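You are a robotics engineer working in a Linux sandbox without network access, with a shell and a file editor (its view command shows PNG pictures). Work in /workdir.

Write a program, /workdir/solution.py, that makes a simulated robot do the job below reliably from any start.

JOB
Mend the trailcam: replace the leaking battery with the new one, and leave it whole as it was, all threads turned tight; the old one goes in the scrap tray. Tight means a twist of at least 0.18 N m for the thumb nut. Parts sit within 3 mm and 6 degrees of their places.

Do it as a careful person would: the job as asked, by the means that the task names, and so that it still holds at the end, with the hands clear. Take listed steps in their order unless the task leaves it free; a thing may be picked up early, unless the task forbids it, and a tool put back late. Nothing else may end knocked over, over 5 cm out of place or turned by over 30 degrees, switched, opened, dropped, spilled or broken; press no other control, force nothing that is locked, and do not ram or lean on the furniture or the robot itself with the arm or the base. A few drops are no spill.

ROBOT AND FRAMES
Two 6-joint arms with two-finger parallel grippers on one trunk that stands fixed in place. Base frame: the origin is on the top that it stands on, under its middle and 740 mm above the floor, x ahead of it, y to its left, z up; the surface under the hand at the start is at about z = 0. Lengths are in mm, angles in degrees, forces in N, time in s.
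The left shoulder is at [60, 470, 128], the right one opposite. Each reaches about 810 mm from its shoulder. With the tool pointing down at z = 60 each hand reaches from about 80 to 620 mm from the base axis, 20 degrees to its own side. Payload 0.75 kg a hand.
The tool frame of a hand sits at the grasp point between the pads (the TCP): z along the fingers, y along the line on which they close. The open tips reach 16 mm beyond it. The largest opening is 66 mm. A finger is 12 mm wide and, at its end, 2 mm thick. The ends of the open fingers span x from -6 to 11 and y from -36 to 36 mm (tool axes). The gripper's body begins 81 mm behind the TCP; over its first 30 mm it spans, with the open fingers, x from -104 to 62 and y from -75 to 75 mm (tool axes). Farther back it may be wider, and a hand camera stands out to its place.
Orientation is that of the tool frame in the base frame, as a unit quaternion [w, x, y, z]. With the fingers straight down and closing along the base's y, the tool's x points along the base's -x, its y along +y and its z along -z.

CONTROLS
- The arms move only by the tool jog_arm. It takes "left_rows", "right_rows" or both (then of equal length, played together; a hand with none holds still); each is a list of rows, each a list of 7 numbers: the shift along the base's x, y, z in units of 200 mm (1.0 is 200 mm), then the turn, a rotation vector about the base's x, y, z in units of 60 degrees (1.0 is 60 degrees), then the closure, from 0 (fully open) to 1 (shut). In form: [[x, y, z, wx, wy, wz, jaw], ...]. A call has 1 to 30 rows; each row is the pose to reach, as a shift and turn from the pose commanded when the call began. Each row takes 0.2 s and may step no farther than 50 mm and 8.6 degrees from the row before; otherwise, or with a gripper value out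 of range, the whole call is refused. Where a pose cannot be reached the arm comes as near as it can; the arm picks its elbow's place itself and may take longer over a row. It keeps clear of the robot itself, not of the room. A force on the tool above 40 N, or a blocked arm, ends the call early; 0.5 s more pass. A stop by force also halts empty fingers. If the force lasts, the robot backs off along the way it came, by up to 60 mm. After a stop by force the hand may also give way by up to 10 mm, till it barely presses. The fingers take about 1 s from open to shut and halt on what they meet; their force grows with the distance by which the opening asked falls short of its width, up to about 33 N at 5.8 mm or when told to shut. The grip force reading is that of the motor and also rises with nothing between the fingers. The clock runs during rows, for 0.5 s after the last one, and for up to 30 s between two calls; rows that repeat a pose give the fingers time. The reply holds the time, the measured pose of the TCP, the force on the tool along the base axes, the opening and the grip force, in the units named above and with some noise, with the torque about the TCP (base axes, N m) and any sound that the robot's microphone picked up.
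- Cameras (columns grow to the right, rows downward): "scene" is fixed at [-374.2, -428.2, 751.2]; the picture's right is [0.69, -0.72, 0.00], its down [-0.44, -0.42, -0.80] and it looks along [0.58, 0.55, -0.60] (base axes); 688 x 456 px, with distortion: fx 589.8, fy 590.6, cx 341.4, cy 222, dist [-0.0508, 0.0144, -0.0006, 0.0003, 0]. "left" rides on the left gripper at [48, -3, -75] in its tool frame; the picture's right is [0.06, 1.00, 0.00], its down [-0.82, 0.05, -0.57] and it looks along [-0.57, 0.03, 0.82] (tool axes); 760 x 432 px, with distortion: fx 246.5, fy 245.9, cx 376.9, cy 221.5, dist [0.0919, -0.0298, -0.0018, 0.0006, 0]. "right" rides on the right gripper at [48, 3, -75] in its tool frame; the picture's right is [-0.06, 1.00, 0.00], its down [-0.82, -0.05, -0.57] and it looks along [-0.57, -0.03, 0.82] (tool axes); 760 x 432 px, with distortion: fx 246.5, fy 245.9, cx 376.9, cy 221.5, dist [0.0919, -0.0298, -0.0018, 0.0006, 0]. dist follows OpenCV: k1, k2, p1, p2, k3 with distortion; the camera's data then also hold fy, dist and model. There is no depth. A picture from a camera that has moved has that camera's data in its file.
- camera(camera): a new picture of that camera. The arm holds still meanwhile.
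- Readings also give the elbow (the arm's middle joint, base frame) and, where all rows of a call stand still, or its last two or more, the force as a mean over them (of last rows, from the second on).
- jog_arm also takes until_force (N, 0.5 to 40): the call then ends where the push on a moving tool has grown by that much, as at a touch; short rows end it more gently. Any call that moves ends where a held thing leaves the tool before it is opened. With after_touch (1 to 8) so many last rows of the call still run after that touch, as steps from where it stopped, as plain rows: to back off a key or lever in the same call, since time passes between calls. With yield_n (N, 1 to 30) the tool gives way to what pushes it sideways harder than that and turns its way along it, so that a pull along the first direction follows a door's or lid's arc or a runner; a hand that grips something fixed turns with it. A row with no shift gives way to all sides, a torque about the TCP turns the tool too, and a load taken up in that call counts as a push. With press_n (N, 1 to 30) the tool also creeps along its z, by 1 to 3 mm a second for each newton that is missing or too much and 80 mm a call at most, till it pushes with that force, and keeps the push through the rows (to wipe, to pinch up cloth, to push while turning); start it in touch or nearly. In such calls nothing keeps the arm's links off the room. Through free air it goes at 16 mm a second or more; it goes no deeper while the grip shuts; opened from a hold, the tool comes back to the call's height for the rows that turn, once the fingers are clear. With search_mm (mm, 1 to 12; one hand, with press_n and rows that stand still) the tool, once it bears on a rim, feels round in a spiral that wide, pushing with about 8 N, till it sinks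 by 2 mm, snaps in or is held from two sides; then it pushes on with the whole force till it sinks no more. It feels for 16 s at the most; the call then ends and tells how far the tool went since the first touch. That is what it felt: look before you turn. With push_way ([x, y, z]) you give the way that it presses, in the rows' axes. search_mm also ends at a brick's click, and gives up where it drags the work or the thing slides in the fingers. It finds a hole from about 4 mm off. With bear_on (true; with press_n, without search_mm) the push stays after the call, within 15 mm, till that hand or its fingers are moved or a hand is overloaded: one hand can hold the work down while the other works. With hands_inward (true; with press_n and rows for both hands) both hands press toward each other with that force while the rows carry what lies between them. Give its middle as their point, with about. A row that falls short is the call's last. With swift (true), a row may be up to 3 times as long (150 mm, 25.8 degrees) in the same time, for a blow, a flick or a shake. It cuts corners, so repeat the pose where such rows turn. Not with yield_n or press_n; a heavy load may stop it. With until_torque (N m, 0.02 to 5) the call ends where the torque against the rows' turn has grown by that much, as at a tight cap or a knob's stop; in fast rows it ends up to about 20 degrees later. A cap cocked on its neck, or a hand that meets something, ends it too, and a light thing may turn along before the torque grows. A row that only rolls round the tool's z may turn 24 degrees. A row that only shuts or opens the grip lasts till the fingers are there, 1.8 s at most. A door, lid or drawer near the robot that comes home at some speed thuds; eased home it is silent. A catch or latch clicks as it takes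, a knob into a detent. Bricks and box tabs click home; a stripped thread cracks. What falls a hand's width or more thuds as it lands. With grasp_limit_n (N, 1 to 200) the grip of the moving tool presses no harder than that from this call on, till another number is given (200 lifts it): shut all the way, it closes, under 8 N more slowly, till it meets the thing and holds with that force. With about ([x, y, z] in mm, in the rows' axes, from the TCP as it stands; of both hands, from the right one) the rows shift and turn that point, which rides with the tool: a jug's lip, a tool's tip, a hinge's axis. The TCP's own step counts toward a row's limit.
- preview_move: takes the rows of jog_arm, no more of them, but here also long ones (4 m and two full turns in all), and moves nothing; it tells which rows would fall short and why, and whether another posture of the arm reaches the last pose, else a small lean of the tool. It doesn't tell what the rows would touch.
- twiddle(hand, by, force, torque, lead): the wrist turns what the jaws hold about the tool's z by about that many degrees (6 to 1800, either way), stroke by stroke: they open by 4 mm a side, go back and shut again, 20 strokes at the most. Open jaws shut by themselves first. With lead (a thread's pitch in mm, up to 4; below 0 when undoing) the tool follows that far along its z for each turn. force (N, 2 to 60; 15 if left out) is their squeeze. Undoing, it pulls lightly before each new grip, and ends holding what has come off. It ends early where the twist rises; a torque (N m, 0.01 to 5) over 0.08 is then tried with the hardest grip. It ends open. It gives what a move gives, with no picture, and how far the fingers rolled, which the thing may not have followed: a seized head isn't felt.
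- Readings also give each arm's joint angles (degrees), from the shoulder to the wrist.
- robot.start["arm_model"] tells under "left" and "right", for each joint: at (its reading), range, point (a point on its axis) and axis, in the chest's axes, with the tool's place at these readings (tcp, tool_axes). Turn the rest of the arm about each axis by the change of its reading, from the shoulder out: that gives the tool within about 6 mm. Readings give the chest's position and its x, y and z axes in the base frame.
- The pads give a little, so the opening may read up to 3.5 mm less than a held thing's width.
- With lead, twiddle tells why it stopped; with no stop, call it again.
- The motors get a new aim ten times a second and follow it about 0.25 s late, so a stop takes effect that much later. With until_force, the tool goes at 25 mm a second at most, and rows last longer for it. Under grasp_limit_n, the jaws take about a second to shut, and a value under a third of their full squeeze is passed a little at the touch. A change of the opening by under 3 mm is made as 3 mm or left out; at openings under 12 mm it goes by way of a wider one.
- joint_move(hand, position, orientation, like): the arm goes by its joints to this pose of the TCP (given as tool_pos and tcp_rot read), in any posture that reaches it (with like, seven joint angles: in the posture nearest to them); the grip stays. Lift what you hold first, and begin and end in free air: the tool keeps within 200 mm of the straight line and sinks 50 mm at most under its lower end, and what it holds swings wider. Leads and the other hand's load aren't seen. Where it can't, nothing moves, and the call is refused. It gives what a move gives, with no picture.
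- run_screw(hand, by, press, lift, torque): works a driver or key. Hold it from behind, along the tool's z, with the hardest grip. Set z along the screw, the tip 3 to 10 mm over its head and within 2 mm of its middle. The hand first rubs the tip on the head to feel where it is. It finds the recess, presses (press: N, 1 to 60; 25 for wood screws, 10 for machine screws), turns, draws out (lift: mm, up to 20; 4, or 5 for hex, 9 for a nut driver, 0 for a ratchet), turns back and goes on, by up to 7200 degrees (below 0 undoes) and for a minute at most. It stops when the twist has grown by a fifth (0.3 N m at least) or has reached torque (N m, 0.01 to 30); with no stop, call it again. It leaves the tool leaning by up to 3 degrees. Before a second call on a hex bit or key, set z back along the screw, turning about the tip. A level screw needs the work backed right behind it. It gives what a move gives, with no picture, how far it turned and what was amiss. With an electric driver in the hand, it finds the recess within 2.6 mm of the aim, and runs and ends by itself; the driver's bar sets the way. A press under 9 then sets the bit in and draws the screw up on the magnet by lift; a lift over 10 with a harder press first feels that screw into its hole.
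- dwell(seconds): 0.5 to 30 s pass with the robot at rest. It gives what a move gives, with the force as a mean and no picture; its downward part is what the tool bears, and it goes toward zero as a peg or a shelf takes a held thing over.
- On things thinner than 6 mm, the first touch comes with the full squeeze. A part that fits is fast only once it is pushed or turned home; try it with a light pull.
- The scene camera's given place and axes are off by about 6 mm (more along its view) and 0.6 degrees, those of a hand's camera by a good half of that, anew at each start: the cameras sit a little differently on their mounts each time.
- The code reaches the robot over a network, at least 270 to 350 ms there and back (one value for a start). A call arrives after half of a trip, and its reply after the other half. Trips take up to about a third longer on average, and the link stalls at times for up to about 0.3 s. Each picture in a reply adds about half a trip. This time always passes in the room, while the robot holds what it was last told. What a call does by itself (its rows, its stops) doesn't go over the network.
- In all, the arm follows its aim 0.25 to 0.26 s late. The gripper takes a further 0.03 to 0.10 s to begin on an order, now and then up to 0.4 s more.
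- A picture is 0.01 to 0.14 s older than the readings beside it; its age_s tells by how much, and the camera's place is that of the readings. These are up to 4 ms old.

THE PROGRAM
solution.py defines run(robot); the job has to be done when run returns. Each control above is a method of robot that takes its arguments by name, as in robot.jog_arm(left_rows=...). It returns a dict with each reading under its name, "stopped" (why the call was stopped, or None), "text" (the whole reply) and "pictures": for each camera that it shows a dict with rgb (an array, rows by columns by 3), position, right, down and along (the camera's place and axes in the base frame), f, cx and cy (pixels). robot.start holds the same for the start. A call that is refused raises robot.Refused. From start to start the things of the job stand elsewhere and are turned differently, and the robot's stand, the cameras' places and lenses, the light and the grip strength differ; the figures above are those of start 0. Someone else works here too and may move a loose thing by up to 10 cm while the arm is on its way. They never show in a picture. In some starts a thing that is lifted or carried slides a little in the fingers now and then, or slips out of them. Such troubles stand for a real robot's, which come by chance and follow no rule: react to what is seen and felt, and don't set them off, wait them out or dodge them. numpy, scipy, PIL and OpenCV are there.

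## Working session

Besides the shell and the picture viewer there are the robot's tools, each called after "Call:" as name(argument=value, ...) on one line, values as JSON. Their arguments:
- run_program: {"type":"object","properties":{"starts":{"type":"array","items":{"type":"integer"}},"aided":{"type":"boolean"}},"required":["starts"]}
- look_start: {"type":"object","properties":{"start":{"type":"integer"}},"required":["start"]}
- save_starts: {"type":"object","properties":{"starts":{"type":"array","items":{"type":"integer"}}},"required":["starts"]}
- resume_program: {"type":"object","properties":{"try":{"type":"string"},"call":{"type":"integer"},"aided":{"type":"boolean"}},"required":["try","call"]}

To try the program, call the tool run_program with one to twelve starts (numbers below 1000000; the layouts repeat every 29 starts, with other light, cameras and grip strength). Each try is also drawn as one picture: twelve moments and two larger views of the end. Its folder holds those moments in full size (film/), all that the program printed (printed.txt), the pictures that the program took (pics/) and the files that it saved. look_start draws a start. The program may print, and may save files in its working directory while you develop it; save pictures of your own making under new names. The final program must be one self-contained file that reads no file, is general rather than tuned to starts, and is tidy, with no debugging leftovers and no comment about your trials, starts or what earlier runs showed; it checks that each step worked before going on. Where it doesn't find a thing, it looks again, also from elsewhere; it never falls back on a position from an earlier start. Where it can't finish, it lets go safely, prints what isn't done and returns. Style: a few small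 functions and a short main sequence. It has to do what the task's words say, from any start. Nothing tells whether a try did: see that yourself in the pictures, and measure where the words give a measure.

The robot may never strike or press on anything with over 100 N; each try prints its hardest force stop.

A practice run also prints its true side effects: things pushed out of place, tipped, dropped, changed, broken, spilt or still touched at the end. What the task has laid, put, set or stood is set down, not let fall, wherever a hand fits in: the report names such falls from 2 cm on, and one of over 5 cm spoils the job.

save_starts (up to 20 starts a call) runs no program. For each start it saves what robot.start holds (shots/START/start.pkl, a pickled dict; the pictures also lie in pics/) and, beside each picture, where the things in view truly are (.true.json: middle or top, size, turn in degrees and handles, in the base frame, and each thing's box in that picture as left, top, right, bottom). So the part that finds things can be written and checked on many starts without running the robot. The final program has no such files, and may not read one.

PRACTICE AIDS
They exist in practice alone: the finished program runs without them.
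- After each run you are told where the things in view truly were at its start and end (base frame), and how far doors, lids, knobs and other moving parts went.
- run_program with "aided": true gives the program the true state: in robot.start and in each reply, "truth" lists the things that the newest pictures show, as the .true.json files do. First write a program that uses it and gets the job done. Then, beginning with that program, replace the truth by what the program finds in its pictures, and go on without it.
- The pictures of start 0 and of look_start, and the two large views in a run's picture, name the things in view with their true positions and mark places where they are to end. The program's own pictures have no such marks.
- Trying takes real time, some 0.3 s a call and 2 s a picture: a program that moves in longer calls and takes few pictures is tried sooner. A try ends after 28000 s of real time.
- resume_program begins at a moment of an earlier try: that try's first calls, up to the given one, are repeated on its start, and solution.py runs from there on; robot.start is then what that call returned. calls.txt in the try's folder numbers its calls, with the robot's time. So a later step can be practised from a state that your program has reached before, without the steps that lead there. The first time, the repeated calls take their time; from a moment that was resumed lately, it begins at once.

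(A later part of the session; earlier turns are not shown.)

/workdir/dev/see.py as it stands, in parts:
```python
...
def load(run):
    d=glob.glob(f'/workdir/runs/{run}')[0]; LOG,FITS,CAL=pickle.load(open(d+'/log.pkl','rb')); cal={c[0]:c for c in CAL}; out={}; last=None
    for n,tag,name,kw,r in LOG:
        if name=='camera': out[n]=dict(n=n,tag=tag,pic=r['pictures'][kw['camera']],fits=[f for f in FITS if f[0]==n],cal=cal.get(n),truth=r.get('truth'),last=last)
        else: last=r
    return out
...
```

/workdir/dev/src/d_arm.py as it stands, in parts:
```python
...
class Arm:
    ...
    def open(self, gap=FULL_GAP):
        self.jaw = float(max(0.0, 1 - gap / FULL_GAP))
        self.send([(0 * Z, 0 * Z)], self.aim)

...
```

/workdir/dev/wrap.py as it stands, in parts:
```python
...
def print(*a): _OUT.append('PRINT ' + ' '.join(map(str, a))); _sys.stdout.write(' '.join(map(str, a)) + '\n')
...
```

```bash
cd /workdir/runs; for s in 8 13 27; do echo == $s; n=$(grep -n "PRINT fit new battery: stopped" 018_start$s/out.txt | head -1 | cut -d: -f1); sed -n "$((n-45)),$((n+8))p" 018_start$s/out.txt | cut -c1-230; done
```

```text
== 8
327 hand_over/pick_up/use/withdraw/move t=726.6 r p=[246.7, -427.9, 321.2] j7=1.5 F=[-3.0, 0.6, -2.6] Tz=-0.06 gap=39.5/0.0 
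      # move to [ 270. -420.  325.] err [-0.7 -0.8  1.4] dq [-0.38 -0.01 -0.28  0.2   0.39 -0.42] press None
328 fit/hand_over/pick_up/open t=727.8 l p=[261.0, 410.5, 322.6] j7=-0.4 F=[0.6, 0.3, 0.8] Tz=-0.01 gap=65.8/0.0 
329 hand_over/pick_up/hover/travel/move t=732.2 l p=[302.9, 12.7, 218.5] j7=1.7 F=[8.2, -13.0, 7.1] Tz=-0.09 gap=65.8/0.2 
      # move to [317.1  13.1 213.7] err [-0.2 -0.5  4.1] dq [-0.08 -0.1  -0.65  0.11  0.23 -0.06] press None
330 hand_over/pick_up/hover/travel/move t=733.9 l p=[309.1, 1.4, 198.5] j7=1.6 F=[7.8, -13.0, 7.7] Tz=-0.04 gap=65.8/0.0 
      # move to [323.7   1.4 194.9] err [-0.5  0.2  2.9] dq [-0.06 -0.56  0.48  0.07 -0.34  0.02] press None
331 hand_over/pick_up/hover/travel/move t=735.8 l p=[309.7, 0.4, 150.0] j7=1.4 F=[9.8, -16.6, 3.1] Tz=-0.07 gap=65.8/0.0 
      # move to [323.7   1.4 153. ] err [ 1.   0.1 -3.9] dq [ 0.08  0.31  0.19  0.04 -0.25  0.27] press None
332 fit/hand_over/pick_up/hover/look PICTURE left
      # sightings new battery 0.87 [322.   2.] 0; 0.53 [585. 118.] 0; 0.01 [ 414. -536.] 0
      # spot new battery True [322.3   2.5  -0.5] yaw 180.0 z [0. 0. 1.]
      # fit share 0.82 n 136 x [-0.21  0.06 -0.05  0.08  0.07  0.  ]
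      # hover left new battery [322.5   2.4  -0.6] yaw 119.9 z [0. 0. 1.] grip [322.5   2.4  52.9] yaw 119.9 z [ 0.  0. -1.]
333 fit/hand_over/pick_up/move t=738.7 l p=[307.8, 1.9, 79.6] j7=1.6 F=[-7.4, 12.1, -3.4] Tz=0.05 gap=65.8/0.1 
      # move to [322.5   2.4  75.1] err [0.7 1.4 3.6] dq [ 0.13 -0.37 -0.02  0.05  0.37 -0.07] press None
334 fit/hand_over/pick_up/look PICTURE left
      # likeness new battery 0.83
335 fit/hand_over/pick_up/grasp/open t=740.6 l p=[309.0, 0.8, 79.9] j7=1.6 F=[6.3, -9.1, 2.0] Tz=0.0 gap=45.7/0.1 
336 hand_over/pick_up/grasp/settle/move t=742.3 l p=[308.4, 1.7, 76.4] j7=1.6 F=[-2.0, 4.4, -4.0] Tz=0.02 gap=45.7/0.1 
      # move to [322.5   2.4  75.1] err [1.3 1.2 0.4] dq [ 0.15 -0.22  0.32  0.1  -0.22 -0.01] press None
337 hand_over/pick_up/grasp/settle/move t=743.9 l p=[307.7, -0.5, 76.5] j7=1.2 F=[5.5, -9.0, 1.7] Tz=-0.04 gap=45.7/0.0 
      # move to [322.6   2.5  75.6] err [ 0.5 -1.  -0. ] dq [-0.03  0.06 -0.11  0.06 -0.22  0.19] press None
338 hand_over/pick_up/grasp/settle/move t=745.6 l p=[307.6, -0.3, 76.6] j7=1.2 F=[-1.8, 2.8, -2.3] Tz=0.07 gap=45.7/0.3 
      # move to [322.6   2.4  75.5] err [ 0.4 -0.8  0.1] dq [ 0.   -0.06  0.09 -0.01 -0.36  0.23] press None
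      # settle bias [ 0.14  0.27 -0.46 -0.08  0.23  0.  ] slack [0.14 0.88 0.4  0.09 0.22 0.17]
339 fit/hand_over/pick_up/grasp/move t=747.9 l p=[307.5, 0.3, 54.9] j7=1.4 F=[-3.4, 5.9, -2.2] Tz=0.04 gap=45.7/0.0 
      # move to [322.6   2.4  52.9] err [ 0.3 -0.1  1. ] dq [ 0.03 -0.1  -0.02 -0.02 -0.01  0.04] press None
340 hand_over/pick_up/grasp/settle/move t=749.6 l p=[307.7, 1.2, 53.5] j7=1.7 F=[5.7, -9.0, 0.7] Tz=-0.03 gap=45.7/0.0 
      # move to [322.5   2.4  52.9] err [ 0.6  0.9 -0.3] dq [ 0.09  0.02  0.03  0.03  0.09 -0.03] press None
341 hand_over/pick_up/grasp/settle/move t=751.3 l p=[307.5, 0.5, 53.2] j7=1.6 F=[3.1, -6.6, -0.1] Tz=-0.02 gap=45.7/0.0 
      # move to [322.6   2.4  52.6] err [ 0.4  0.1 -0.3] dq [-0.02  0.09 -0.1   0.17  0.08 -0.17] press None
      # settle bias [ 0.11  0.29 -0.46 -0.14  0.19  0.05] slack [0.16 0.9  0.41 0.12 0.22 0.2 ]
342 hand_over/pick_up/grasp/close_on/shut t=752.8 l p=[306.8, 0.3, 53.6] j7=1.6 F=[-3.5, 3.6, -1.0] Tz=0.04 gap=24.6/32.4 
      T ('new battery', '[305.0, -7.0, 25.0]', -66.0, 0)
343 fit/hand_over/pick_up/lift/move t=756.5 l p=[306.9, 0.5, 92.0] j7=1.8 F=[4.7, -7.6, -0.8] Tz=0.0 gap=24.6/32.3 
      T ('new battery', '[306.0, -7.0, 64.0]', -66.0, 0)
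      # move to [322.2   2.4  92.6] err [ 0.1 -0.1 -1.7] dq [ 0.02  0.25 -0.13 -0.04  0.07 -0.17] press 0
344 fit/hand_over/pick_up/check_hold/look PICTURE left
      # fit share 0.94 n 79 x [-0.76  0.18  0.9  -0.24  0.68  0.01]
      # fit share 0.94 n 79 x [-0.76  0.18  0.9  -0.24  0.68  0.  ]
      # fit share 0.94 n 79 x [-0.76  0.17  0.9  -0.24  0.68  0.  ]
      # check_hold new battery [-1.48 -0.57  1.23] [-0.56  0.74 -0.12]
345 fit/insert/travel/move t=759.5 l p=[308.3, 3.3, 193.7] j7=2.0 F=[7.3, -11.8, 5.6] Tz=-0.05 gap=0.0/22.4 {'stopped': 'stopped in row 6 (left hand): the held thing left the tool; the commanded pose is now the measured one', 'sto
      T ('new battery', '[221.0, -92.0, 13.0]', -45.0, 90)
PRINT fit new battery: stopped in row 6 (left hand): the held thing left the tool; the commanded pose is now the measured one
346 recover/open t=761.2 l p=[308.3, 3.2, 193.6] j7=2.0 F=[5.6, -10.8, 6.6] Tz=-0.05 gap=6.0/0.0 
347 recover/move t=766.3 l p=[291.3, 35.3, 267.0] j7=1.9 F=[-7.5, 12.8, -8.5] Tz=0.02 gap=6.0/0.1 
      # move to [305.5  33.8 252.6] err [-0.8  0.8 13.8] dq [ 0.01 -0.44 -2.06 -0.09  0.87 -0.03] press 0
348 recover/reset_aim t=767.3 l p=[291.3, 35.4, 267.1] j7=1.9 F=[-4.1, 6.1, -5.8] Tz=0.0 gap=6.0/0.1 
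349 fit/take/pick_up/open t=769.2 l p=[291.2, 35.6, 267.4] j7=1.9 F=[-2.6, 6.9, -6.7] Tz=0.03 gap=65.8/0.1 
350 take/pick_up/hover/travel/move t=771.8 l p=[308.5, 1.7, 158.9] j7=1.7 F=[-2.9, 5.5, -1.9] Tz=0.02 gap=65.8/0.1 
      # move to [323.3   2.5 153.5] err [0.2 0.2 4.6] dq [-0.03 -0.11 -0.67  0.16  0.57  0.16] press None
351 fit/take/pick_up/hover/look PICTURE left
== 13
      # move to [272.4 121.7  56.1] err [-0.  -0.2  0.1] dq [-0.   -0.09  0.09 -0.03 -0.17  0.11] press 0
305 hand_over/put_aside/set_down/let_go/open t=664.0 l p=[272.4, 121.4, 53.8] j7=-1.5 F=[-3.0, 3.4, -0.9] Tz=-0.02 gap=39.6/0.0 
      T ('new battery', '[269.0, 128.0, 25.0]', 43.0, 0)
306 hand_over/put_aside/set_down/let_go/move t=666.5 l p=[273.4, 119.7, 81.8] j7=-1.6 F=[1.5, -2.7, -1.0] Tz=-0.02 gap=39.6/0.0 
      # move to [272.4 121.4  81.5] err [ 0.8 -1.7  2.8] dq [ 0.04 -0.15 -0.42 -0.13  0.1   0.01] press None
307 fit/hand_over/pick_up/open t=668.0 l p=[273.4, 119.9, 81.9] j7=-1.6 F=[0.3, 0.9, -1.1] Tz=0.04 gap=65.5/0.0 
308 hand_over/pick_up/hover/travel/move t=670.6 l p=[274.6, 119.7, 207.6] j7=-1.7 F=[1.0, -1.1, -1.9] Tz=0.02 gap=65.5/0.1 
      # move to [273.2 119.9 213.7] err [ 0.4 -0.4 -3.5] dq [ 0.08  0.09  0.54 -0.14 -0.59  0.05] press None
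309 hand_over/pick_up/hover/travel/move t=673.3 l p=[270.1, 126.3, 212.8] j7=18.1 F=[-4.7, 7.2, -4.6] Tz=0.01 gap=65.5/0.2 
      # move to [270.3 125.4 213.7] err [-1.2  0.6  1.6] dq [-0.07 -0.17 -0.07 -0.06  0.34  0.09] press None
310 hand_over/pick_up/hover/travel/move t=675.2 l p=[271.1, 125.6, 149.2] j7=18.2 F=[1.1, -0.5, -2.3] Tz=0.01 gap=65.5/0.1 
      # move to [270.3 125.4 152.7] err [ 0.2 -0.  -1.1] dq [ 0.    0.28 -0.17  0.05  0.22  0.04] press None
311 fit/hand_over/pick_up/hover/look PICTURE left
      # sightings new battery 0.87 [270. 127.] 0; 0.40 [279. 187.] 0; 0.33 [185.  98.] 0
      # spot new battery True [269.8 127.   -0.8] yaw 180.0 z [0. 0. 1.]
      # fit share 0.85 n 136 x [ 0.71 -0.24 -0.05  0.03  0.1   0.  ]
      # hover left new battery [269.1 127.2  -0.8] yaw 140.0 z [0. 0. 1.] grip [269.1 127.2  52.7] yaw 140.0 z [ 0.  0. -1.]
312 fit/hand_over/pick_up/move t=678.1 l p=[268.9, 126.7, 72.1] j7=18.1 F=[-1.0, 0.8, -2.3] Tz=-0.03 gap=65.5/0.0 
      # move to [269.1 127.2  74.9] err [-0.3 -0.6 -0.4] dq [-0.06  0.24 -0.28 -0.05  0.29  0.  ] press None
313 fit/hand_over/pick_up/look PICTURE left
      # likeness new battery 0.84
314 fit/hand_over/pick_up/grasp/open t=679.9 l p=[269.5, 126.9, 72.2] j7=18.1 F=[0.9, -2.0, -0.3] Tz=0.04 gap=45.5/0.0 
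315 hand_over/pick_up/grasp/settle/move t=681.6 l p=[268.9, 127.7, 71.5] j7=18.0 F=[-1.4, 2.5, -3.7] Tz=-0.05 gap=45.5/0.1 
      # move to [269.1 127.2  74.9] err [-0.3  0.4 -1. ] dq [-0.01  0.    0.21  0.01 -0.21  0.14] press None
      # settle bias [ 0.12  0.17 -0.55 -0.    0.2  -0.01] slack [0.2  0.68 0.65 0.06 0.37 0.12]
316 fit/hand_over/pick_up/grasp/move t=684.1 l p=[269.4, 127.7, 50.0] j7=18.1 F=[-0.7, 2.0, -2.4] Tz=-0.05 gap=45.5/0.1 
      # move to [269.1 127.2  52.7] err [ 0.4  0.4 -0.3] dq [ 0.04  0.03  0.03  0.07 -0.01  0.05] press None
317 hand_over/pick_up/grasp/settle/move t=685.8 l p=[270.2, 126.0, 51.7] j7=18.1 F=[-0.2, -0.6, -1.0] Tz=-0.02 gap=45.5/0.0 
      # move to [269.1 127.2  52.7] err [ 1.1 -1.3  1.4] dq [ 0.02  0.01 -0.31  0.07  0.06  0.02] press None
318 hand_over/pick_up/grasp/settle/move t=687.7 l p=[268.3, 128.0, 50.4] j7=18.1 F=[-2.6, 4.8, -3.1] Tz=-0.03 gap=45.5/0.1 
      # move to [269.1 127.2  52.7] err [-0.7  0.7  0.1] dq [ 0.02  0.03 -0.05 -0.13  0.37  0.13] press None
319 hand_over/pick_up/grasp/settle/move t=689.4 l p=[268.9, 127.1, 50.9] j7=18.1 F=[-3.0, 3.9, -2.8] Tz=-0.02 gap=45.5/0.0 
      # move to [269.2 127.2  52.7] err [-0.2 -0.2  0.5] dq [-0.06 -0.06 -0.01  0.06  0.03 -0.05] press None
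      # settle bias [ 0.12  0.16 -0.45 -0.02  0.18 -0.02] slack [0.2  0.67 0.59 0.08 0.36 0.13]
320 hand_over/pick_up/grasp/close_on/shut t=690.9 l p=[269.3, 127.2, 51.0] j7=18.2 F=[-0.2, -0.6, 0.1] Tz=0.04 gap=24.4/33.2 
321 fit/hand_over/pick_up/lift/move t=694.4 l p=[269.5, 126.5, 91.7] j7=18.0 F=[3.2, -6.0, -0.4] Tz=0.0 gap=24.4/32.9 
      T ('new battery', '[269.0, 127.0, 66.0]', 43.0, 0)
      # move to [269.4 127.2  93.3] err [-0.1 -0.8  0.8] dq [ 0.01  0.16 -0.39 -0.15  0.41  0.32] press 0
322 fit/hand_over/pick_up/check_hold/look PICTURE left
      # fit share 0.93 n 84 x [-0.14 -0.04  0.58 -0.07  0.59  0.01]
      # fit share 0.92 n 84 x [-0.14 -0.04  0.59 -0.07  0.6   0.01]
      # fit share 0.93 n 84 x [-0.14 -0.04  0.58 -0.07  0.59  0.01]
      # check_hold new battery [-0.26  0.07 -0.07] [-0.02  0.48 -0.1 ]
323 fit/insert/travel/move t=697.4 l p=[270.2, 127.3, 192.9] j7=18.0 F=[0.1, 1.9, -2.0] Tz=-0.04 gap=0.0/23.8 {'stopped': 'stopped in row 6 (left hand): the held thing left the tool; the commanded pose is now the measured one', 'h
      T ('new battery', '[244.0, 24.0, 13.0]', 171.0, 90)
PRINT fit new battery: stopped in row 6 (left hand): the held thing left the tool; the commanded pose is now the measured one
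324 recover/open t=698.7 l p=[270.3, 127.4, 192.9] j7=18.0 F=[-0.3, 1.9, -2.0] Tz=-0.01 gap=5.9/0.0 
      T ('new battery', '[281.0, 19.0, 13.0]', -9.0, 90)
325 recover/move t=703.4 l p=[272.4, 126.2, 261.1] j7=18.0 F=[1.7, -3.9, 2.5] Tz=-0.02 gap=5.9/0.1 
      # move to [269.4 127.2 255.4] err [ 1.6 -1.3  8.2] dq [ 0.05 -0.14 -1.39  0.12  0.45 -0.04] press 0
326 recover/reset_aim t=704.4 l p=[272.4, 126.2, 261.0] j7=18.0 F=[4.0, -5.0, 3.4] Tz=-0.01 gap=5.9/0.1 
327 fit/take/pick_up/open t=706.7 l p=[272.8, 126.2, 261.0] j7=18.0 F=[1.1, -1.2, -0.1] Tz=-0.03 gap=65.9/0.0 
328 take/pick_up/hover/travel/move t=709.1 l p=[269.3, 127.2, 150.8] j7=17.8 F=[1.5, -2.3, 1.6] Tz=-0.04 gap=65.9/0.0 
      # move to [269.3 127.  153.5] err [-0.6 -0.  -0.3] dq [-0.09  0.06 -0.03  0.03  0.14  0.06] press None
== 27
277 take/pick_up/hover/travel/move t=597.2 l p=[82.7, 257.7, 213.0] j7=-41.8 F=[-0.7, 1.9, -2.1] Tz=-0.01 gap=65.8/0.0 
      # move to [102.2 246.2 213.7] err [-2.1  1.  -0.8] dq [-0.41 -0.4   0.45 -0.08 -0.27 -0.44] press None
278 take/pick_up/hover/travel/move t=600.6 l p=[292.1, 58.9, 218.3] j7=-4.9 F=[1.1, -2.1, 1.9] Tz=-0.06 gap=65.8/0.1 
      # move to [307.5  52.3 213.7] err [1.1 1.  4.7] dq [ 0.17 -0.22 -0.55 -0.    0.42  0.08] press None
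279 take/pick_up/hover/travel/move t=602.7 l p=[290.5, 56.6, 150.8] j7=-4.9 F=[3.0, -2.8, -1.3] Tz=0.0 gap=65.8/0.1 
      # move to [307.5  52.3 153.5] err [ 0.4 -0.8 -2.8] dq [ 0.08  0.25  0.14 -0.22 -0.38  0.07] press None
280 fit/take/pick_up/hover/look PICTURE left
      # sightings new battery 0.87 [308.  52.] 0; 0.73 [586. 160.] 0; 0.45 [210.  59.] 0
      # spot new battery True [308.   52.3   0. ] yaw 0.0 z [0. 0. 1.]
      # fit share 0.83 n 136 x [-0.47  0.88 -0.11 -0.1  -0.09 -0.  ]
      # hover left new battery [307.6  53.1  -0.1] yaw 120.0 z [0. 0. 1.] grip [307.6  53.1  53.4] yaw 120.0 z [ 0.  0. -1.]
281 fit/take/pick_up/move t=605.5 l p=[288.5, 59.3, 79.5] j7=-5.0 F=[-2.8, 5.3, -0.2] Tz=0.02 gap=65.8/0.0 
      # move to [307.6  53.1  75.6] err [-1.3  1.2  3.8] dq [-0.01 -0.56  0.18 -0.13  0.38  0.02] press None
282 fit/take/pick_up/look PICTURE left
      # likeness new battery 0.85
283 fit/take/pick_up/grasp/open t=607.3 l p=[288.4, 58.8, 79.5] j7=-5.0 F=[-0.5, 0.2, -0.2] Tz=-0.03 gap=45.6/0.0 
284 take/pick_up/grasp/settle/move t=608.9 l p=[289.3, 57.5, 77.1] j7=-5.0 F=[-3.6, 6.3, -2.0] Tz=0.01 gap=45.6/0.1 
      # move to [307.6  53.1  75.6] err [-0.6 -0.7  1.5] dq [-0.1  -0.25  0.12  0.01 -0.18 -0.07] press None
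285 take/pick_up/grasp/settle/move t=610.5 l p=[289.0, 57.5, 77.9] j7=-5.0 F=[-0.1, -0.5, 1.0] Tz=-0.06 gap=45.6/0.1 
      # move to [307.6  53.1  75.6] err [-0.9 -0.6  2.2] dq [-0.05 -0.05 -0.36 -0.18  0.5  -0.01] press None
286 take/pick_up/grasp/settle/move t=612.2 l p=[289.0, 58.3, 77.0] j7=-5.0 F=[-5.2, 8.4, -1.9] Tz=0.02 gap=45.6/0.1 
      # move to [307.6  53.1  75.6] err [-0.8  0.2  1.4] dq [-0.06 -0.16  0.01 -0.03  0.2  -0.03] press None
287 take/pick_up/grasp/settle/move t=613.8 l p=[290.0, 57.6, 75.8] j7=-4.9 F=[-1.7, 3.1, -1.7] Tz=0.03 gap=45.6/0.1 
      # move to [307.6  53.1  75.6] err [ 0.1 -0.5  0.2] dq [-0.06  0.09 -0.19  0.12  0.1  -0.07] press None
      # settle bias [-0.08  0.19 -0.11 -0.09 -0.2  -0.19] slack [0.1  0.56 0.19 0.12 0.18 0.19]
288 fit/take/pick_up/grasp/move t=616.0 l p=[290.9, 56.8, 53.7] j7=-4.6 F=[3.1, -2.4, 0.5] Tz=0.01 gap=45.6/0.2 
      # move to [307.6  53.1  53.4] err [ 1.  -1.4  0.4] dq [ 0.01 -0.02 -0.05  0.02 -0.4  -0.33] press None
289 take/pick_up/grasp/settle/move t=617.6 l p=[289.2, 58.2, 52.2] j7=-4.9 F=[3.1, -5.2, -0.7] Tz=-0.07 gap=45.6/0.0 
      # move to [307.6  53.1  53.4] err [-0.7  0.1 -1.3] dq [-0.05  0.08  0.12 -0.03 -0.11 -0.11] press None
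290 take/pick_up/grasp/settle/move t=619.2 l p=[289.1, 58.2, 52.4] j7=-4.9 F=[1.1, -2.6, -0.7] Tz=-0.07 gap=45.6/0.0 
      # move to [307.6  53.1  53.4] err [-0.8  0.  -1.1] dq [-0.06  0.05  0.13 -0.03 -0.08 -0.13] press None
      # settle bias [-0.08  0.19 -0.17 -0.08 -0.02 -0.11] slack [0.1  0.57 0.21 0.12 0.16 0.24]
291 take/pick_up/grasp/close_on/shut t=620.7 l p=[289.0, 58.1, 52.5] j7=-4.7 F=[-0.7, 2.6, 0.1] Tz=0.06 gap=24.6/32.5 
      T ('new battery', '[286.0, 45.0, 25.0]', -14.0, 0)
292 fit/take/pick_up/lift/move t=624.3 l p=[289.1, 57.2, 86.2] j7=-4.6 F=[5.1, -8.6, -2.9] Tz=-0.01 gap=24.6/33.0 
      T ('new battery', '[287.0, 45.0, 58.0]', -14.0, 0)
      # move to [306.7  53.   92.5] err [ 0.2 -0.8 -6.4] dq [-0.03  0.88 -0.2  -0.02 -0.12 -0.12] press 0
293 fit/take/pick_up/check_hold/look PICTURE left
      T ('new battery', '[287.0, 45.0, 58.0]', -14.0, 1)
      # fit share 0.94 n 81 x [-0.89  0.52  0.07 -0.05  0.63  0.  ]
      # fit share 0.94 n 81 x [-0.89  0.52  0.07 -0.06  0.63  0.  ]
      # fit share 0.94 n 81 x [-0.89  0.52  0.07 -0.06  0.63  0.  ]
      # check_hold new battery [-1.76 -0.24  0.98] [ 0.06  0.66 -0.07]
294 fit/insert/travel/move t=627.0 l p=[290.4, 55.7, 163.2] j7=-4.8 F=[4.9, -7.2, 3.7] Tz=-0.04 gap=0.0/17.4 {'stopped': 'stopped in row 5 (left hand): the held thing left the tool; the commanded pose is now the measured one', 'st
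      T ('new battery', '[325.0, 68.0, 13.0]', -57.0, 90)
PRINT fit new battery: stopped in row 5 (left hand): the held thing left the tool; the commanded pose is now the measured one
295 recover/open t=628.3 l p=[289.9, 55.6, 163.2] j7=-4.8 F=[-2.6, 2.1, -1.7] Tz=0.02 gap=5.9/0.1 
296 recover/move t=632.7 l p=[290.3, 54.8, 234.4] j7=-4.3 F=[-0.6, -0.7, 1.2] Tz=-0.02 gap=5.9/0.1 
      # move to [307.2  50.3 223. ] err [-0.9 -1.5 11.5] dq [-0.03 -0.56 -1.31 -0.34  0.36 -0.4 ] press 0
297 recover/reset_aim t=633.8 l p=[290.1, 55.1, 234.4] j7=-4.3 F=[-3.4, 5.6, -5.6] Tz=0.03 gap=5.9/0.1 
298 fit/take/pick_up/open t=635.6 l p=[290.0, 55.1, 234.7] j7=-4.3 F=[-3.9, 7.1, -5.1] Tz=0.04 gap=66.1/0.1 
299 take/pick_up/hover/travel/move t=637.7 l p=[292.9, 53.1, 154.4] j7=4.8 F=[5.4, -9.2, 3.6] Tz=-0.01 gap=66.1/0.1 
      # move to [308.6  49.7 153.5] err [ 1.6 -1.8  0.9] dq [ 0.06  0.5  -0.98 -0.    0.42  0.18] press None
300 fit/take/pick_up/hover/look PICTURE left
```

```bash
cd /workdir/runs; grep -n -B6 -A3 "T ('leaflet'" 018_start21/out.txt | cut -c1-220 | tail -80; echo; grep -n "hover\|T ('new batt\|spot " 018_start26/out.txt | cut -c1-220 | tail
```

```text
1-1 prepare/reset_aim t=1.0 l p=[280.7, 311.1, 359.0] j7=35.8 F=[1.9, -1.4, 1.6] Tz=0.06 gap=66.0/0.0 
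2-      T ('cam scrap', '[58.0, 230.0, 4.0]', -90.0, None)
3:      T ('leaflet', '[369.0, 355.0, 133.0]', -102.0, 0)
4-      T ('mug', '[498.0, -443.0, 48.0]', -60.0, 0)
5-      T ('new battery', '[191.0, 223.0, 25.0]', -26.0, 0)
6-      T ('scrap tray', '[58.0, 230.0, 13.0]', -90.0, 0)
--
475-190 remove/put_aside/set_down/travel/move t=406.1 l p=[217.2, 71.6, 208.5] j7=62.1 F=[5.0, -13.4, 4.2] Tz=0.03 gap=25.1/33.1 
476-      T ('thumb nut', '[219.0, 76.0, 200.0]', 66.0, 0)
477-191 remove/put_aside/set_down/travel/move t=410.2 l p=[279.7, 127.2, 209.7] j7=-11.4 F=[1.2, -3.2, 0.2] Tz=-0.01 gap=25.1/32.7 
478-      T ('thumb nut', '[280.0, 131.0, 201.0]', 4.0, 1)
479-      # move to [269.7 126.7 216. ] err [ 2.2  0.4 -2.1] dq [ 0.38  0.19  0.13 -0.16 -0.28  0.26] press None
480-192 remove/put_aside/set_down/travel/move t=413.0 l p=[272.9, 126.0, 59.1] j7=-10.8 F=[-3.7, 3.0, 0.2] Tz=0.02 gap=25.1/32.6 
481:      T ('leaflet', '[390.0, 360.0, 133.0]', -98.0, 0)
482-      T ('thumb nut', '[274.0, 129.0, 50.0]', 4.0, 0)
483-      # move to [269.7 126.7  61.4] err [-3.6 -0.9  1.9] dq [-0.53 -0.45  0.28  0.05 -0.01 -0.45] press None
484-193 remove/put_aside/set_down/check_hold/look PICTURE left
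485-      T ('thumb nut', '[274.0, 129.0, 50.0]', 3.0, 0)
486-      # fit share 0.96 n 47 x [-0.71 -0.   -1.2   0.   -0.09  0.  ]
487-      # fit share 0.96 n 47 x [-0.71 -0.   -1.2   0.   -0.09  0.  ]
488-      # fit share 0.96 n 47 x [-0.71 -0.   -1.2   0.   -0.09  0.  ]
489-      # check_hold thumb nut [-1.5  -0.03 -1.62] [0.13 0.06 0.03]
490-194 remove/put_aside/set_down/move t=415.8 l p=[273.6, 124.9, 31.1] j7=-10.8 F=[-0.2, -2.8, -0.5] Tz=0.03 gap=25.1/33.3 
491:      T ('leaflet', '[399.0, 359.0, 133.0]', -96.0, 0)
492-      T ('thumb nut', '[274.0, 127.0, 20.0]', 5.0, 2)
493-      # move to [269.4 127.4  34.6] err [-2.4 -2.7  0.7] dq [-0.5   0.02 -0.19  0.03  0.02 -0.37] press None
494-195 remove/put_aside/set_down/lower/move t=418.1 l p=[275.1, 128.0, 27.3] j7=-11.8 F=[-4.0, 2.9, -1.3] Tz=-0.07 gap=25.1/32.9 
495:      T ('leaflet', '[402.0, 361.0, 133.0]', -95.0, 0)
496-      T ('thumb nut', '[276.0, 131.0, 17.0]', 5.0, 2)
497-      # move to [269.4 127.4  32.3] err [-0.8  0.4 -0.8] dq [-0.07  0.07  0.06 -0.01  0.06  0.64] press 0.0
498-196 remove/put_aside/set_down/lower/move t=420.1 l p=[276.5, 127.6, 23.6] j7=-11.1 F=[0.0, 0.1, -1.1] Tz=0.0 gap=25.1/33.5 
499:      T ('leaflet', '[403.0, 362.0, 133.0]', -95.0, 0)
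500-      T ('thumb nut', '[277.0, 130.0, 13.0]', 5.0, 2)
501-      # move to [269.4 127.4  28.5] err [ 0.6 -0.1 -0.7] dq [ 0.08  0.11 -0.01 -0.01 -0.15 -0.12] press 0.0
502-197 remove/put_aside/set_down/lower/move t=422.1 l p=[275.8, 127.3, 19.8] j7=-11.2 F=[-0.7, -2.3, -1.1] Tz=-0.07 gap=25.1/32.7 
503:      T ('leaflet', '[404.0, 362.0, 133.0]', -95.0, 0)
504-      T ('thumb nut', '[277.0, 130.0, 9.0]', 5.0, 2)
505-      # move to [269.4 127.4  24.8] err [-0.  -0.3 -0.8] dq [-0.05  0.04  0.12  0.06 -0.31  0.01] press 0.0
506-198 remove/put_aside/set_down/lower/move t=424.2 l p=[276.6, 126.5, 19.9] j7=-11.0 F=[-5.1, 6.6, 0.8] Tz=0.04 gap=25.1/33.2 
507:      T ('leaflet', '[405.0, 362.0, 133.0]', -95.0, 0)
508-      T ('thumb nut', '[277.0, 129.0, 9.0]', 5.0, 1)
509-      # move to [269.4 127.4  21. ] err [ 0.8 -1.1  3.1] dq [ 0.04 -0.37 -0.12 -0.08  0.03  0.03] press 0.0
510-199 remove/put_aside/set_down/lower/move t=426.2 l p=[276.6, 126.5, 19.9] j7=-11.0 F=[-3.2, 3.1, 3.8] Tz=0.1 gap=25.1/33.1 
--
614-      # move to [252.1 233.8  36. ] err [0.  1.2 0.5] dq [ 0.23 -0.2   0.15 -0.17  0.06  0.46] press None
615-242 remove/put_aside/set_down/lower/move t=519.7 l p=[257.2, 233.9, 29.6] j7=-8.7 F=[1.5, -2.9, -0.9] Tz=0.0 gap=12.9/32.9 
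616-      T ('contact bar', '[257.0, 237.0, 14.0]', -59.0, 0)
617-      # move to [252.1 233.8  33.4] err [-0.6 -0.6 -0. ] dq [-0.16  0.04 -0.05 -0.01  0.07 -0.1 ] press 0.0
618-243 remove/put_aside/set_down/lower/move t=521.7 l p=[256.5, 236.6, 23.8] j7=-8.6 F=[0.9, -0.1, -1.7] Tz=0.04 gap=12.9/33.2 
619-      T ('contact bar', '[256.0, 240.0, 9.0]', -59.0, 1)
620:      T ('leaflet', '[406.0, 362.0, 133.0]', -94.0, 0)
621-      # move to [252.1 233.8  30.4] err [-1.3  2.1 -2.8] dq [ 0.03  0.31  0.29  0.08 -0.03 -0.25] press 0.0
622-244 remove/put_aside/set_down/lower/move t=523.8 l p=[258.1, 234.6, 21.4] j7=-8.9 F=[1.5, -3.5, 4.4] Tz=-0.04 gap=12.9/33.3 
623-      T ('contact bar', '[258.0, 238.0, 6.0]', -59.0, 0)
--
901-      # move to [252.  234.2  25.3] err [-0.2  0.1  1. ] dq [ 0.08 -0.2   0.02 -0.21  0.12  0.28] press None
902-      # settle bias [-0.02  0.2   0.04  0.01 -0.12 -0.11] slack [0.26 0.53 0.19 0.12 0.14 0.31]
903-352 take/pick_up/grasp/close_on/shut t=730.7 l p=[257.4, 234.9, 22.4] j7=-8.7 F=[0.5, 0.1, 1.0] Tz=0.05 gap=12.9/32.9 
904-      T ('contact bar', '[257.0, 237.0, 6.0]', -59.0, 0)
905-353 fit/take/pick_up/lift/move t=734.1 l p=[257.9, 236.2, 62.4] j7=-8.1 F=[-0.7, 1.4, -1.7] Tz=0.04 gap=12.9/33.1 
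906-      T ('contact bar', '[258.0, 238.0, 46.0]', -58.0, 0)
907:      T ('leaflet', '[407.0, 362.0, 133.0]', -94.0, 0)
908-      # move to [251.8 234.3  66.2] err [-0.1  1.1  0. ] dq [-0.03 -0.14  0.17  0.26 -0.01 -0.4 ] press 0
909-354 fit/take/pick_up/check_hold/look PICTURE left
910-      # fit share 0.92 n 114 x [-0.53  0.11  0.11 -0.    0.07  0.09]

783:      T ('new battery', '[275.0, 260.0, 26.0]', -80.0, 2)
786:      T ('new battery', '[275.0, 260.0, 26.0]', -81.0, 2)
792:      T ('new battery', '[275.0, 259.0, 25.0]', -81.0, 0)
796:314 hand_over/pick_up/hover/travel/move t=675.2 l p=[273.6, 258.4, 217.3] j7=117.1 F=[-1.7, 0.7, -2.6] Tz=0.07 gap=65.6/0.1 
798:315 hand_over/pick_up/hover/travel/move t=679.1 l p=[271.8, 255.6, 215.4] j7=41.4 F=[-7.0, 4.5, -5.8] Tz=0.07 gap=65.6/0.0 
799:316 hand_over/pick_up/hover/travel/move t=683.1 l p=[270.4, 253.9, 213.7] j7=-19.0 F=[3.3, -2.6, 2.6] Tz=0.0 gap=65.6/0.0 
801:317 hand_over/pick_up/hover/travel/move t=685.2 l p=[268.6, 256.0, 146.2] j7=-18.9 F=[-2.0, 2.3, -2.6] Tz=-0.01 gap=65.6/0.1 
803:318 fit/hand_over/pick_up/hover/look PICTURE left
805:      # spot new battery True [171.2 208.2  -5.5] yaw 180.0 z [0. 0. 1.]
806:      # hover left new battery None grip None
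```

```bash
cd /workdir/dev; python3 - <<'E'
import pickle, numpy as np
np.set_printoptions(precision=2,suppress=True,linewidth=200)
for s,n in ((8,345),(13,323),(27,294)):
    L=pickle.load(open(f'../runs/018_start{s}/log.pkl','rb'))[0]
    e=L[n]; print(e[1]); print(np.array(e[3]['left_rows'])*[200,200,200,60,60,60,1]); print(e[4]['text'][:900])
E
python3 slides.py '018_*'; diff old/v2/d_arm.py src/d_arm.py
```

```text
fit/insert/travel/move
[[  0.98   0.61  29.51  -0.83  -0.41  -0.31   1.  ]
 [  1.16   2.2   50.1   -0.83  -0.45  -0.71   1.  ]
 [  1.72   2.54  54.01   0.73   0.4   -1.04   1.  ]
 [  1.68   3.42  74.58   0.78   0.32  -1.24   1.  ]
 [  1.34   4.3   95.11   0.81   0.25  -1.51   1.  ]
 [  1.34   4.3   95.11   0.81   0.25  -1.51   1.  ]
 [  1.34   4.3   95.11   0.81   0.25  -1.51   1.  ]
 [ -0.39   4.73 101.38   0.21  -0.16  -1.82   1.  ]]
time: 759.5
left_tool_pos: [308.3, 3.3, 193.7]
left_tcp_rot: [-0.039, 0.496, 0.867, -0.036]
left_contact_force: [7.3, -11.8, 5.6]
left_ft_torque: [0.24, 0.23, -0.05]
left_finger_gap: 0.0
left_grip_force: 22.4
left_joint angles: [59.8, 42.3, 0.0, 31.7, 6.1, 107.7, 2.0]
left_elbow: [184.1, 256.9, 310.1]
right_tool_pos: [247.6, -427.6, 321.1]
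right_tcp_rot: [-0.007, -0.095, 0.995, 0.001]
right_contact_force: [-0.6, 0.2, 0.4]
right_ft_torque: [-0.06, 0.09, 0.01]
right_finger_gap: 39.5
right_grip_force: 0.1
right_joint angles: [12.5, -27.9, 0.0, 98.4, 0.3, 110.3, 1.6]
right_elbow: [-25.9, -489.1, 420.9]
left joints allow a turn about the tool's z of: [170.0, -170.0]
chest position: [-0.0, -0.1, 127.9]
chest axes: [[1.0, 0.0, 0.0], [0.0, 1.0, 0.0], [0.0, 0.0, 1.0]]
stopped in row 6 (left hand): the held thing left the tool; the commanded pose is now the measured one
fit/insert/travel/move
[[  0.99  -1.66  27.9   -0.69  -0.26  -0.22   1.  ]
 [  0.91  -0.75  47.28  -0.69  -0.26  -0.17   1.  ]
 [  0.81   0.17  66.64  -0.69  -0.26  -0.12   1.  ]
 [  0.7    1.1   85.98  -0.68  -0.26  -0.08   1.  ]
 [  0.56   2.04 105.3   -0.68  -0.27  -0.03   1.  ]
 [  0.26   2.9  124.6   -0.68  -0.27  -0.     1.  ]
 [  0.04   3.52 142.96  -0.56  -0.21   0.02   1.  ]
 [  1.15   1.99 153.63   0.47   0.43   0.04   1.  ]
 [  1.15   1.99 153.63   0.47   0.43   0.04   1.  ]
 [  1.15   1.99 153.63   0.47   0.43   0.04   1.  ]
 [ -1.11   2.82 155.3    0.08   0.21  -0.26   1.  ]]
time: 697.4
left_tool_pos: [270.2, 127.3, 192.9]
left_tcp_rot: [-0.003, 0.344, 0.939, -0.002]
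left_contact_force: [0.1, 1.9, -2.0]
left_ft_torque: [-0.18, 0.02, -0.04]
left_finger_gap: 0.0
left_grip_force: 23.8
left_joint angles: [58.3, 8.5, 0.0, 85.9, 0.4, 85.7, 18.0]
left_elbow: [113.9, 382.0, 416.0]
right_tool_pos: [269.5, -419.8, 324.7]
right_tcp_rot: [0.0, -0.115, 0.993, -0.001]
right_contact_force: [-0.8, -0.9, 0.4]
right_ft_torque: [0.04, -0.04, -0.03]
right_finger_gap: 65.9
right_grip_force: 0.0
right_joint angles: [13.6, -24.0, 0.0, 94.9, -0.1, 109.2, 0.3]
right_elbow: [-6.1, -485.9, 425.9]
left joints allow a turn about the tool's z of: [190.0, -150.0]
chest position: [0.0, 0.1, 128.0]
chest axes: [[1.0, 0.0, 0.0], [0.0, 1.0, 0.0], [0.0, 0.0, 1.0]]
heard: thud
stopped in row 6 (left hand): the held thing left the tool; the commanded pose is now the measured one
fit/insert/travel/move
[[  0.9   -0.49  19.82  -0.13   0.04  -0.42   1.  ]
 [  1.07   0.48  40.12  -0.17   0.07  -0.76   1.  ]
 [  0.98   1.32  60.42  -0.19   0.07  -1.12   1.  ]
 [  0.9    2.19  80.71  -0.2    0.04  -1.48   1.  ]
 [  1.25   2.34  95.45   0.38   0.35  -1.81   1.  ]
 [  1.62   2.42 111.95   0.8    0.53  -2.06   1.  ]
 [  1.61   2.97 132.22   0.85   0.46  -2.19   1.  ]
 [  1.4    3.45 152.49   0.88   0.39  -2.44   1.  ]
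 [  1.4    3.45 152.49   0.88   0.39  -2.44   1.  ]
 [  1.4    3.45 152.49   0.88   0.39  -2.44   1.  ]
 [  0.22   4.05 156.13   0.43   0.1   -2.75   1.  ]]
time: 627.0
left_tool_pos: [290.4, 55.7, 163.2]
left_tcp_rot: [-0.057, 0.525, 0.849, -0.024]
left_contact_force: [4.9, -7.2, 3.7]
left_ft_torque: [0.22, 0.21, -0.04]
left_finger_gap: 0.0
left_grip_force: 17.4
left_joint angles: [58.6, 27.1, 0.0, 64.1, 5.4, 93.4, -4.8]
left_elbow: [159.0, 308.0, 368.0]
right_tool_pos: [270.4, -420.9, 325.8]
right_tcp_rot: [0.0, -0.116, 0.993, -0.001]
right_contact_force: [-0.7, 0.2, -0.3]
right_ft_torque: [0.01, -0.03, -0.02]
right_finger_gap: 66.1
right_grip_force: 0.0
right_joint angles: [13.2, -23.9, 0.0, 94.6, -0.1, 109.3, -0.2]
right_elbow: [-5.1, -485.0, 425.9]
left joints allow a turn about the tool's z of: [170.0, -180.0]
chest position: [-0.1, -0.0, 128.0]
chest axes: [[1.0, 0.0, 0.0], [0.0, 1.0, 0.0], [0.0, 0.0, 1.0]]
stopped in row 5 (left hand): the held thing left the tool; the commanded pose is now the measured one
018_start13
   232 remove/take/lift/move slide new battery [ -0.3   1.  -40.4] tilt 0->0 z 210.3
   233 remove/put_aside/set_down/travel/move slide new battery [-0.4  1.  -8.3] tilt 0->0 z 218.6
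   294 hand_over/put_aside/set_down/travel/move slide new battery [-0.6  1.9  0.2] tilt 0->3 z 245.2
   323 fit/insert/travel/move STOP stopped in row 6 (left hand): the held thing left the tool; the commanded pose is now the 
   323 fit/insert/travel/move heard thud
   323 fit/insert/travel/move moved new battery [269. 127.  66.] (seen 321) -> [244.  24.  13.] tilt 90
   324 recover/open moved new battery [244.  24.  13.] (seen 323) -> [281.  19.  13.] tilt 90
018_start19
   186 remove/put_aside/set_down/travel/move slide thumb nut [ 0.9  1.6 -1.4] tilt 0->3 z 56.0
   233 remove/take/lift/move slide new battery [ -0.5  -0.6 -39.4] tilt 0->0 z 210.7
   234 remove/put_aside/set_down/travel/move slide new battery [ 0.2 -0.8 -7.4] tilt 0->0 z 218.1
   237 remove/put_aside/set_down/travel/move slide leaflet [  4.    4.5 153.4] tilt 0->0 z 56.2
   368 fit/insert/lower/move slide contact bar [-0.6  0.7  0.5] tilt 5->2 z 172.6
   389 fit/take/pick_up/move moved top cover [416.  54.  20.] (seen 387) -> [352.  92.  20.] tilt 0
   566 fit/take/pick_up/lift/move slide thumb nut [-0.4 -0.7 -3.1] tilt 0->1 z 59.6
018_start21
   192 remove/put_aside/set_down/travel/move moved leaflet [369. 355. 133.] (seen 191) -> [390. 360. 133.] tilt 0
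   194 remove/put_aside/set_down/move moved leaflet [390. 360. 133.] (seen 192) -> [399. 359. 133.] tilt 0
   237 remove/put_aside/set_down/travel/move slide new battery [ -0.1  -0.2 -10.5] tilt 0->0 z 216.3
   239 remove/put_aside/set_down/travel/move slide new battery [  1.1   0.5 158. ] tilt 0->0 z 59.3
   567 fit/take/pick_up/lift/move slide thumb nut [ 0.5 -0.2 -3.1] tilt 0->3 z 58.4
   579 fit/insert/lower/move slide thumb nut [ 0.  -0.3  0.4] tilt 3->0 z 188.9
018_start26
   230 remove/take/lift/move slide new battery [ -0.1   0.2 -38.6] tilt 0->0 z 207.5
   231 remove/put_aside/set_down/travel/move slide new battery [ -0.4   0.9 -10.1] tilt 0->0 z 217.6
   233 remove/put_aside/set_down/travel/move slide scrap tray [ -4.1  -1.7 155.7] tilt 0->0 z 61.6
   301 fit/hand_over/put_aside/set_down/move slide new battery [-3.  -3.2  0.2] tilt 1->4 z 75.0
018_start27
   180 remove/put_aside/set_down/travel/move slide thumb nut [6.7 4.8 0.4] tilt 0->3 z 214.3
   229 remove/take/lift/move slide new battery [  0.7  -0.4 -37.8] tilt 0->0 z 209.9
   230 remove/put_aside/set_down/travel/move slide new battery [ 1.3 -0.4 -9.1] tilt 0->0 z 219.0
   232 remove/put_aside/set_down/travel/move slide new battery [-3.4 17.9 29. ] tilt 0->0 z 191.1
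   233 remove/put_aside/set_down/travel/move slide new battery [ -0.3   0.8 125.7] tilt 0->0 z 65.4
   294 fit/insert/travel/move STOP stopped in row 5 (left hand): the held thing left the tool; the commanded pose is now the 
   294 fit/insert/travel/move moved new battery [287.  45.  58.] (seen 292) -> [325.  68.  13.] tilt 90
018_start6
   198 remove/take/lift/move slide top cover [-0.6 -0.9 -3.9] tilt 0->1 z 218.9
   222 remove/take/lift/move slide new battery [ -1.    0.1 -37.2] tilt 0->0 z 210.1
   223 remove/put_aside/set_down/travel/move slide new battery [ -0.2   0.2 -10.5] tilt 0->0 z 220.6
   226 remove/put_aside/set_down/travel/move slide new battery [  1.7   2.3 155.3] tilt 0->0 z 62.8
   288 fit/hand_over/put_aside/set_down/move slide new battery [-1.   1.6  0.1] tilt 2->5 z 73.6
018_start8
   221 remove/take/lift/move slide thumb nut [  0.7  -0.8 -36.9] tilt 0->0 z 209.1
   222 remove/put_aside/set_down/travel/move slide thumb nut [  0.6   1.  -11.9] tilt 0->0 z 221.0
   224 remove/put_aside/set_down/travel/move slide thumb nut [  0.7  -0.3 157.3] tilt 0->0 z 61.0
   345 fit/insert/travel/move STOP stopped in row 6 (left hand): the held thing left the tool; the commanded pose is now the 
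   345 fit/insert/travel/move moved new battery [306.  -7.  64.] (seen 343) -> [221. -92.  13.] tilt 90
018_start9
   242 remove/take/lift/move slide thumb nut [  0.4  -1.3 -36.7] tilt 0->0 z 206.7
   243 remove/put_aside/set_down/travel/move slide thumb nut [ 0.4 -1.6 -9.6] tilt 0->0 z 216.3
   245 remove/put_aside/set_down/travel/move slide thumb nut [ -1.   -1.4 155.4] tilt 0->0 z 60.9
4c4
< TIP, SHUT_TIP, FULL_GAP = 16.5, 18.7, 66.0
---
> TIP, FULL_GAP, TRUNK_RADIUS = 18.7, 66.0, 31
94c94,95
<         return 28 < elbow < 160 and wrist < 122 and abs(roll) < 165
---
>         to_trunk = norm(np.linspace(self.shoulder[:2, 3], apply(pose, -Z * HAND)[:2], 20)).min()
>         return 28 < elbow < 160 and wrist < 122 and abs(roll) < 165 and to_trunk > TRUNK_RADIUS + 40
133c134
<         """Corrects the arm's errors, and the view's pose, by a thing of known place in the picture."""
---
>         """Corrects the arm's errors by a thing of known place in the picture. Returns how well it fits, or 0."""
141,142c142
<             return False
<         view.pose = self.camera(errors, view.joints)
---
>             return 0
145c145
<         return True
---
>         return share
```

```bash
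cd /workdir/runs; sed -n 735,810p 018_start26/out.txt | grep -v "# move\|# fit" | cut -c1-200; cd ../dev; python3 see.py 018_start26 318 raw s=1.5
```

```text
      # settle bias [ 0.05 -0.2   0.12 -0.1  -0.06 -0.17] slack [0.15 0.42 0.45 0.18 0.22 0.37]
294 take/pick_up/grasp/close_on/shut t=632.8 l p=[215.8, 252.0, 55.0] j7=68.8 F=[1.2, -0.8, 0.1] Tz=0.0 gap=24.6/33.0 
      T ('new battery', '[215.0, 257.0, 25.0]', -131.0, 1)
295 fit/take/pick_up/lift/move t=636.4 l p=[215.3, 251.6, 94.8] j7=72.5 F=[3.7, -4.0, -0.8] Tz=-0.11 gap=24.6/33.2 
      T ('new battery', '[216.0, 258.0, 65.0]', -131.0, 1)
296 fit/take/pick_up/check_hold/look PICTURE left
      # check_hold new battery [-12.04  -0.1   -0.9 ] [ 0.1  14.99 -0.26]
297 hand_over/put_aside/set_down/travel/move t=640.5 l p=[213.3, 250.4, 249.6] j7=81.5 F=[3.9, -2.5, -0.1] Tz=-0.07 gap=24.6/33.2 
      T ('new battery', '[218.0, 258.0, 218.0]', -130.0, 1)
298 hand_over/put_aside/set_down/travel/move t=643.9 l p=[272.5, 260.9, 250.3] j7=121.6 F=[0.5, 1.9, 0.1] Tz=-0.08 gap=24.6/32.9 
      T ('new battery', '[277.0, 265.0, 218.0]', -81.0, 1)
299 hand_over/put_aside/set_down/travel/move t=646.8 l p=[275.3, 260.4, 98.2] j7=114.1 F=[3.6, -3.0, -0.3] Tz=-0.04 gap=24.6/32.9 
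      T ('new battery', '[276.0, 262.0, 67.0]', -81.0, 1)
300 hand_over/put_aside/set_down/check_hold/look PICTURE left
      # check_hold new battery [-17.94  -0.3   -4.01] [-0.01 18.75 -0.24]
301 fit/hand_over/put_aside/set_down/move t=649.4 l p=[275.3, 262.6, 75.0] j7=106.1 F=[-4.3, 3.1, -2.4] Tz=0.06 gap=24.6/33.0 
      T ('new battery', '[273.0, 261.0, 44.0]', -81.0, 4)
302 hand_over/put_aside/set_down/lower/move t=651.4 l p=[275.2, 263.3, 71.1] j7=105.9 F=[-0.1, -0.2, -4.3] Tz=0.13 gap=24.6/33.4 
      T ('new battery', '[273.0, 261.0, 40.0]', -81.0, 4)
303 hand_over/put_aside/set_down/lower/move t=653.5 l p=[275.8, 262.8, 68.0] j7=104.9 F=[2.3, -2.7, -1.2] Tz=-0.11 gap=24.6/33.3 
      T ('new battery', '[274.0, 261.0, 37.0]', -81.0, 4)
304 hand_over/put_aside/set_down/lower/move t=655.6 l p=[276.9, 263.5, 65.2] j7=104.6 F=[-0.6, -0.1, -1.7] Tz=0.03 gap=24.6/33.1 
      T ('new battery', '[275.0, 261.0, 34.0]', -81.0, 4)
305 hand_over/put_aside/set_down/lower/move t=657.6 l p=[275.3, 263.5, 61.8] j7=104.5 F=[-3.1, 1.0, -2.6] Tz=0.14 gap=24.6/33.3 
      T ('new battery', '[273.0, 261.0, 31.0]', -81.0, 4)
306 hand_over/put_aside/set_down/lower/move t=659.7 l p=[276.8, 262.7, 59.1] j7=104.2 F=[1.7, -1.1, -1.0] Tz=-0.06 gap=24.6/32.9 
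      T ('new battery', '[274.0, 260.0, 28.0]', -81.0, 4)
307 hand_over/put_aside/set_down/lower/move t=661.7 l p=[276.6, 263.2, 56.9] j7=103.2 F=[-2.0, -0.2, -3.1] Tz=0.08 gap=24.6/33.0 
      T ('new battery', '[274.0, 260.0, 26.0]', -81.0, 4)
308 hand_over/put_aside/set_down/lower/move t=663.8 l p=[277.7, 262.3, 56.7] j7=103.5 F=[-0.7, -0.6, 3.5] Tz=0.02 gap=24.6/32.7 
      T ('new battery', '[275.0, 260.0, 26.0]', -80.0, 2)
309 hand_over/put_aside/set_down/lower/move t=665.8 l p=[277.5, 262.4, 56.7] j7=103.0 F=[-3.4, 1.9, 6.3] Tz=0.02 gap=24.6/32.5 
      T ('new battery', '[275.0, 260.0, 26.0]', -81.0, 2)
      # lower left -5.6
310 fit/hand_over/put_aside/set_down/move t=667.5 l p=[277.5, 262.6, 56.8] j7=102.9 F=[3.5, -1.4, -1.6] Tz=-0.09 gap=24.6/33.1 
311 hand_over/put_aside/set_down/let_go/open t=668.7 l p=[277.5, 262.6, 56.8] j7=102.9 F=[2.7, -1.3, -1.0] Tz=-0.06 gap=39.4/0.0 
      T ('new battery', '[275.0, 259.0, 25.0]', -81.0, 0)
312 hand_over/put_aside/set_down/let_go/move t=671.2 l p=[276.7, 261.5, 82.8] j7=106.6 F=[-1.2, 0.5, -2.1] Tz=0.09 gap=39.4/0.0 
313 fit/hand_over/pick_up/open t=672.6 l p=[276.6, 261.2, 82.9] j7=106.7 F=[3.7, -1.4, 0.0] Tz=-0.09 gap=65.6/0.1 
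314 hand_over/pick_up/hover/travel/move t=675.2 l p=[273.6, 258.4, 217.3] j7=117.1 F=[-1.7, 0.7, -2.6] Tz=0.07 gap=65.6/0.1 
315 hand_over/pick_up/hover/travel/move t=679.1 l p=[271.8, 255.6, 215.4] j7=41.4 F=[-7.0, 4.5, -5.8] Tz=0.07 gap=65.6/0.0 
316 hand_over/pick_up/hover/travel/move t=683.1 l p=[270.4, 253.9, 213.7] j7=-19.0 F=[3.3, -2.6, 2.6] Tz=0.0 gap=65.6/0.0 
317 hand_over/pick_up/hover/travel/move t=685.2 l p=[268.6, 256.0, 146.2] j7=-18.9 F=[-2.0, 2.3, -2.6] Tz=-0.01 gap=65.6/0.1 
318 fit/hand_over/pick_up/hover/look PICTURE left
      # sightings new battery 0.75 [ 284. -372.] 0; 0.51 [171. 208.] 0; 0.04 [474. 398.] 0
      # spot new battery True [171.2 208.2  -5.5] yaw 180.0 z [0. 0. 1.]
      # hover left new battery None grip None
PRINT Stopped, as no hand can get at the new battery. Not done: fit new battery, fit contact bar, fit cover, fit thumb nut, fit thumb nut
319 stand_clear/open t=686.9 l p=[268.6, 255.9, 146.3] j7=-18.9 F=[-0.6, 1.6, -2.2] Tz=0.01 gap=65.6/0.0 
320 stand_clear/withdraw/travel/move t=689.5 l p=[271.4, 256.1, 324.4] j7=-19.1 F=[3.3, -2.1, 4.2] Tz=0.02 gap=65.6/0.2 
```

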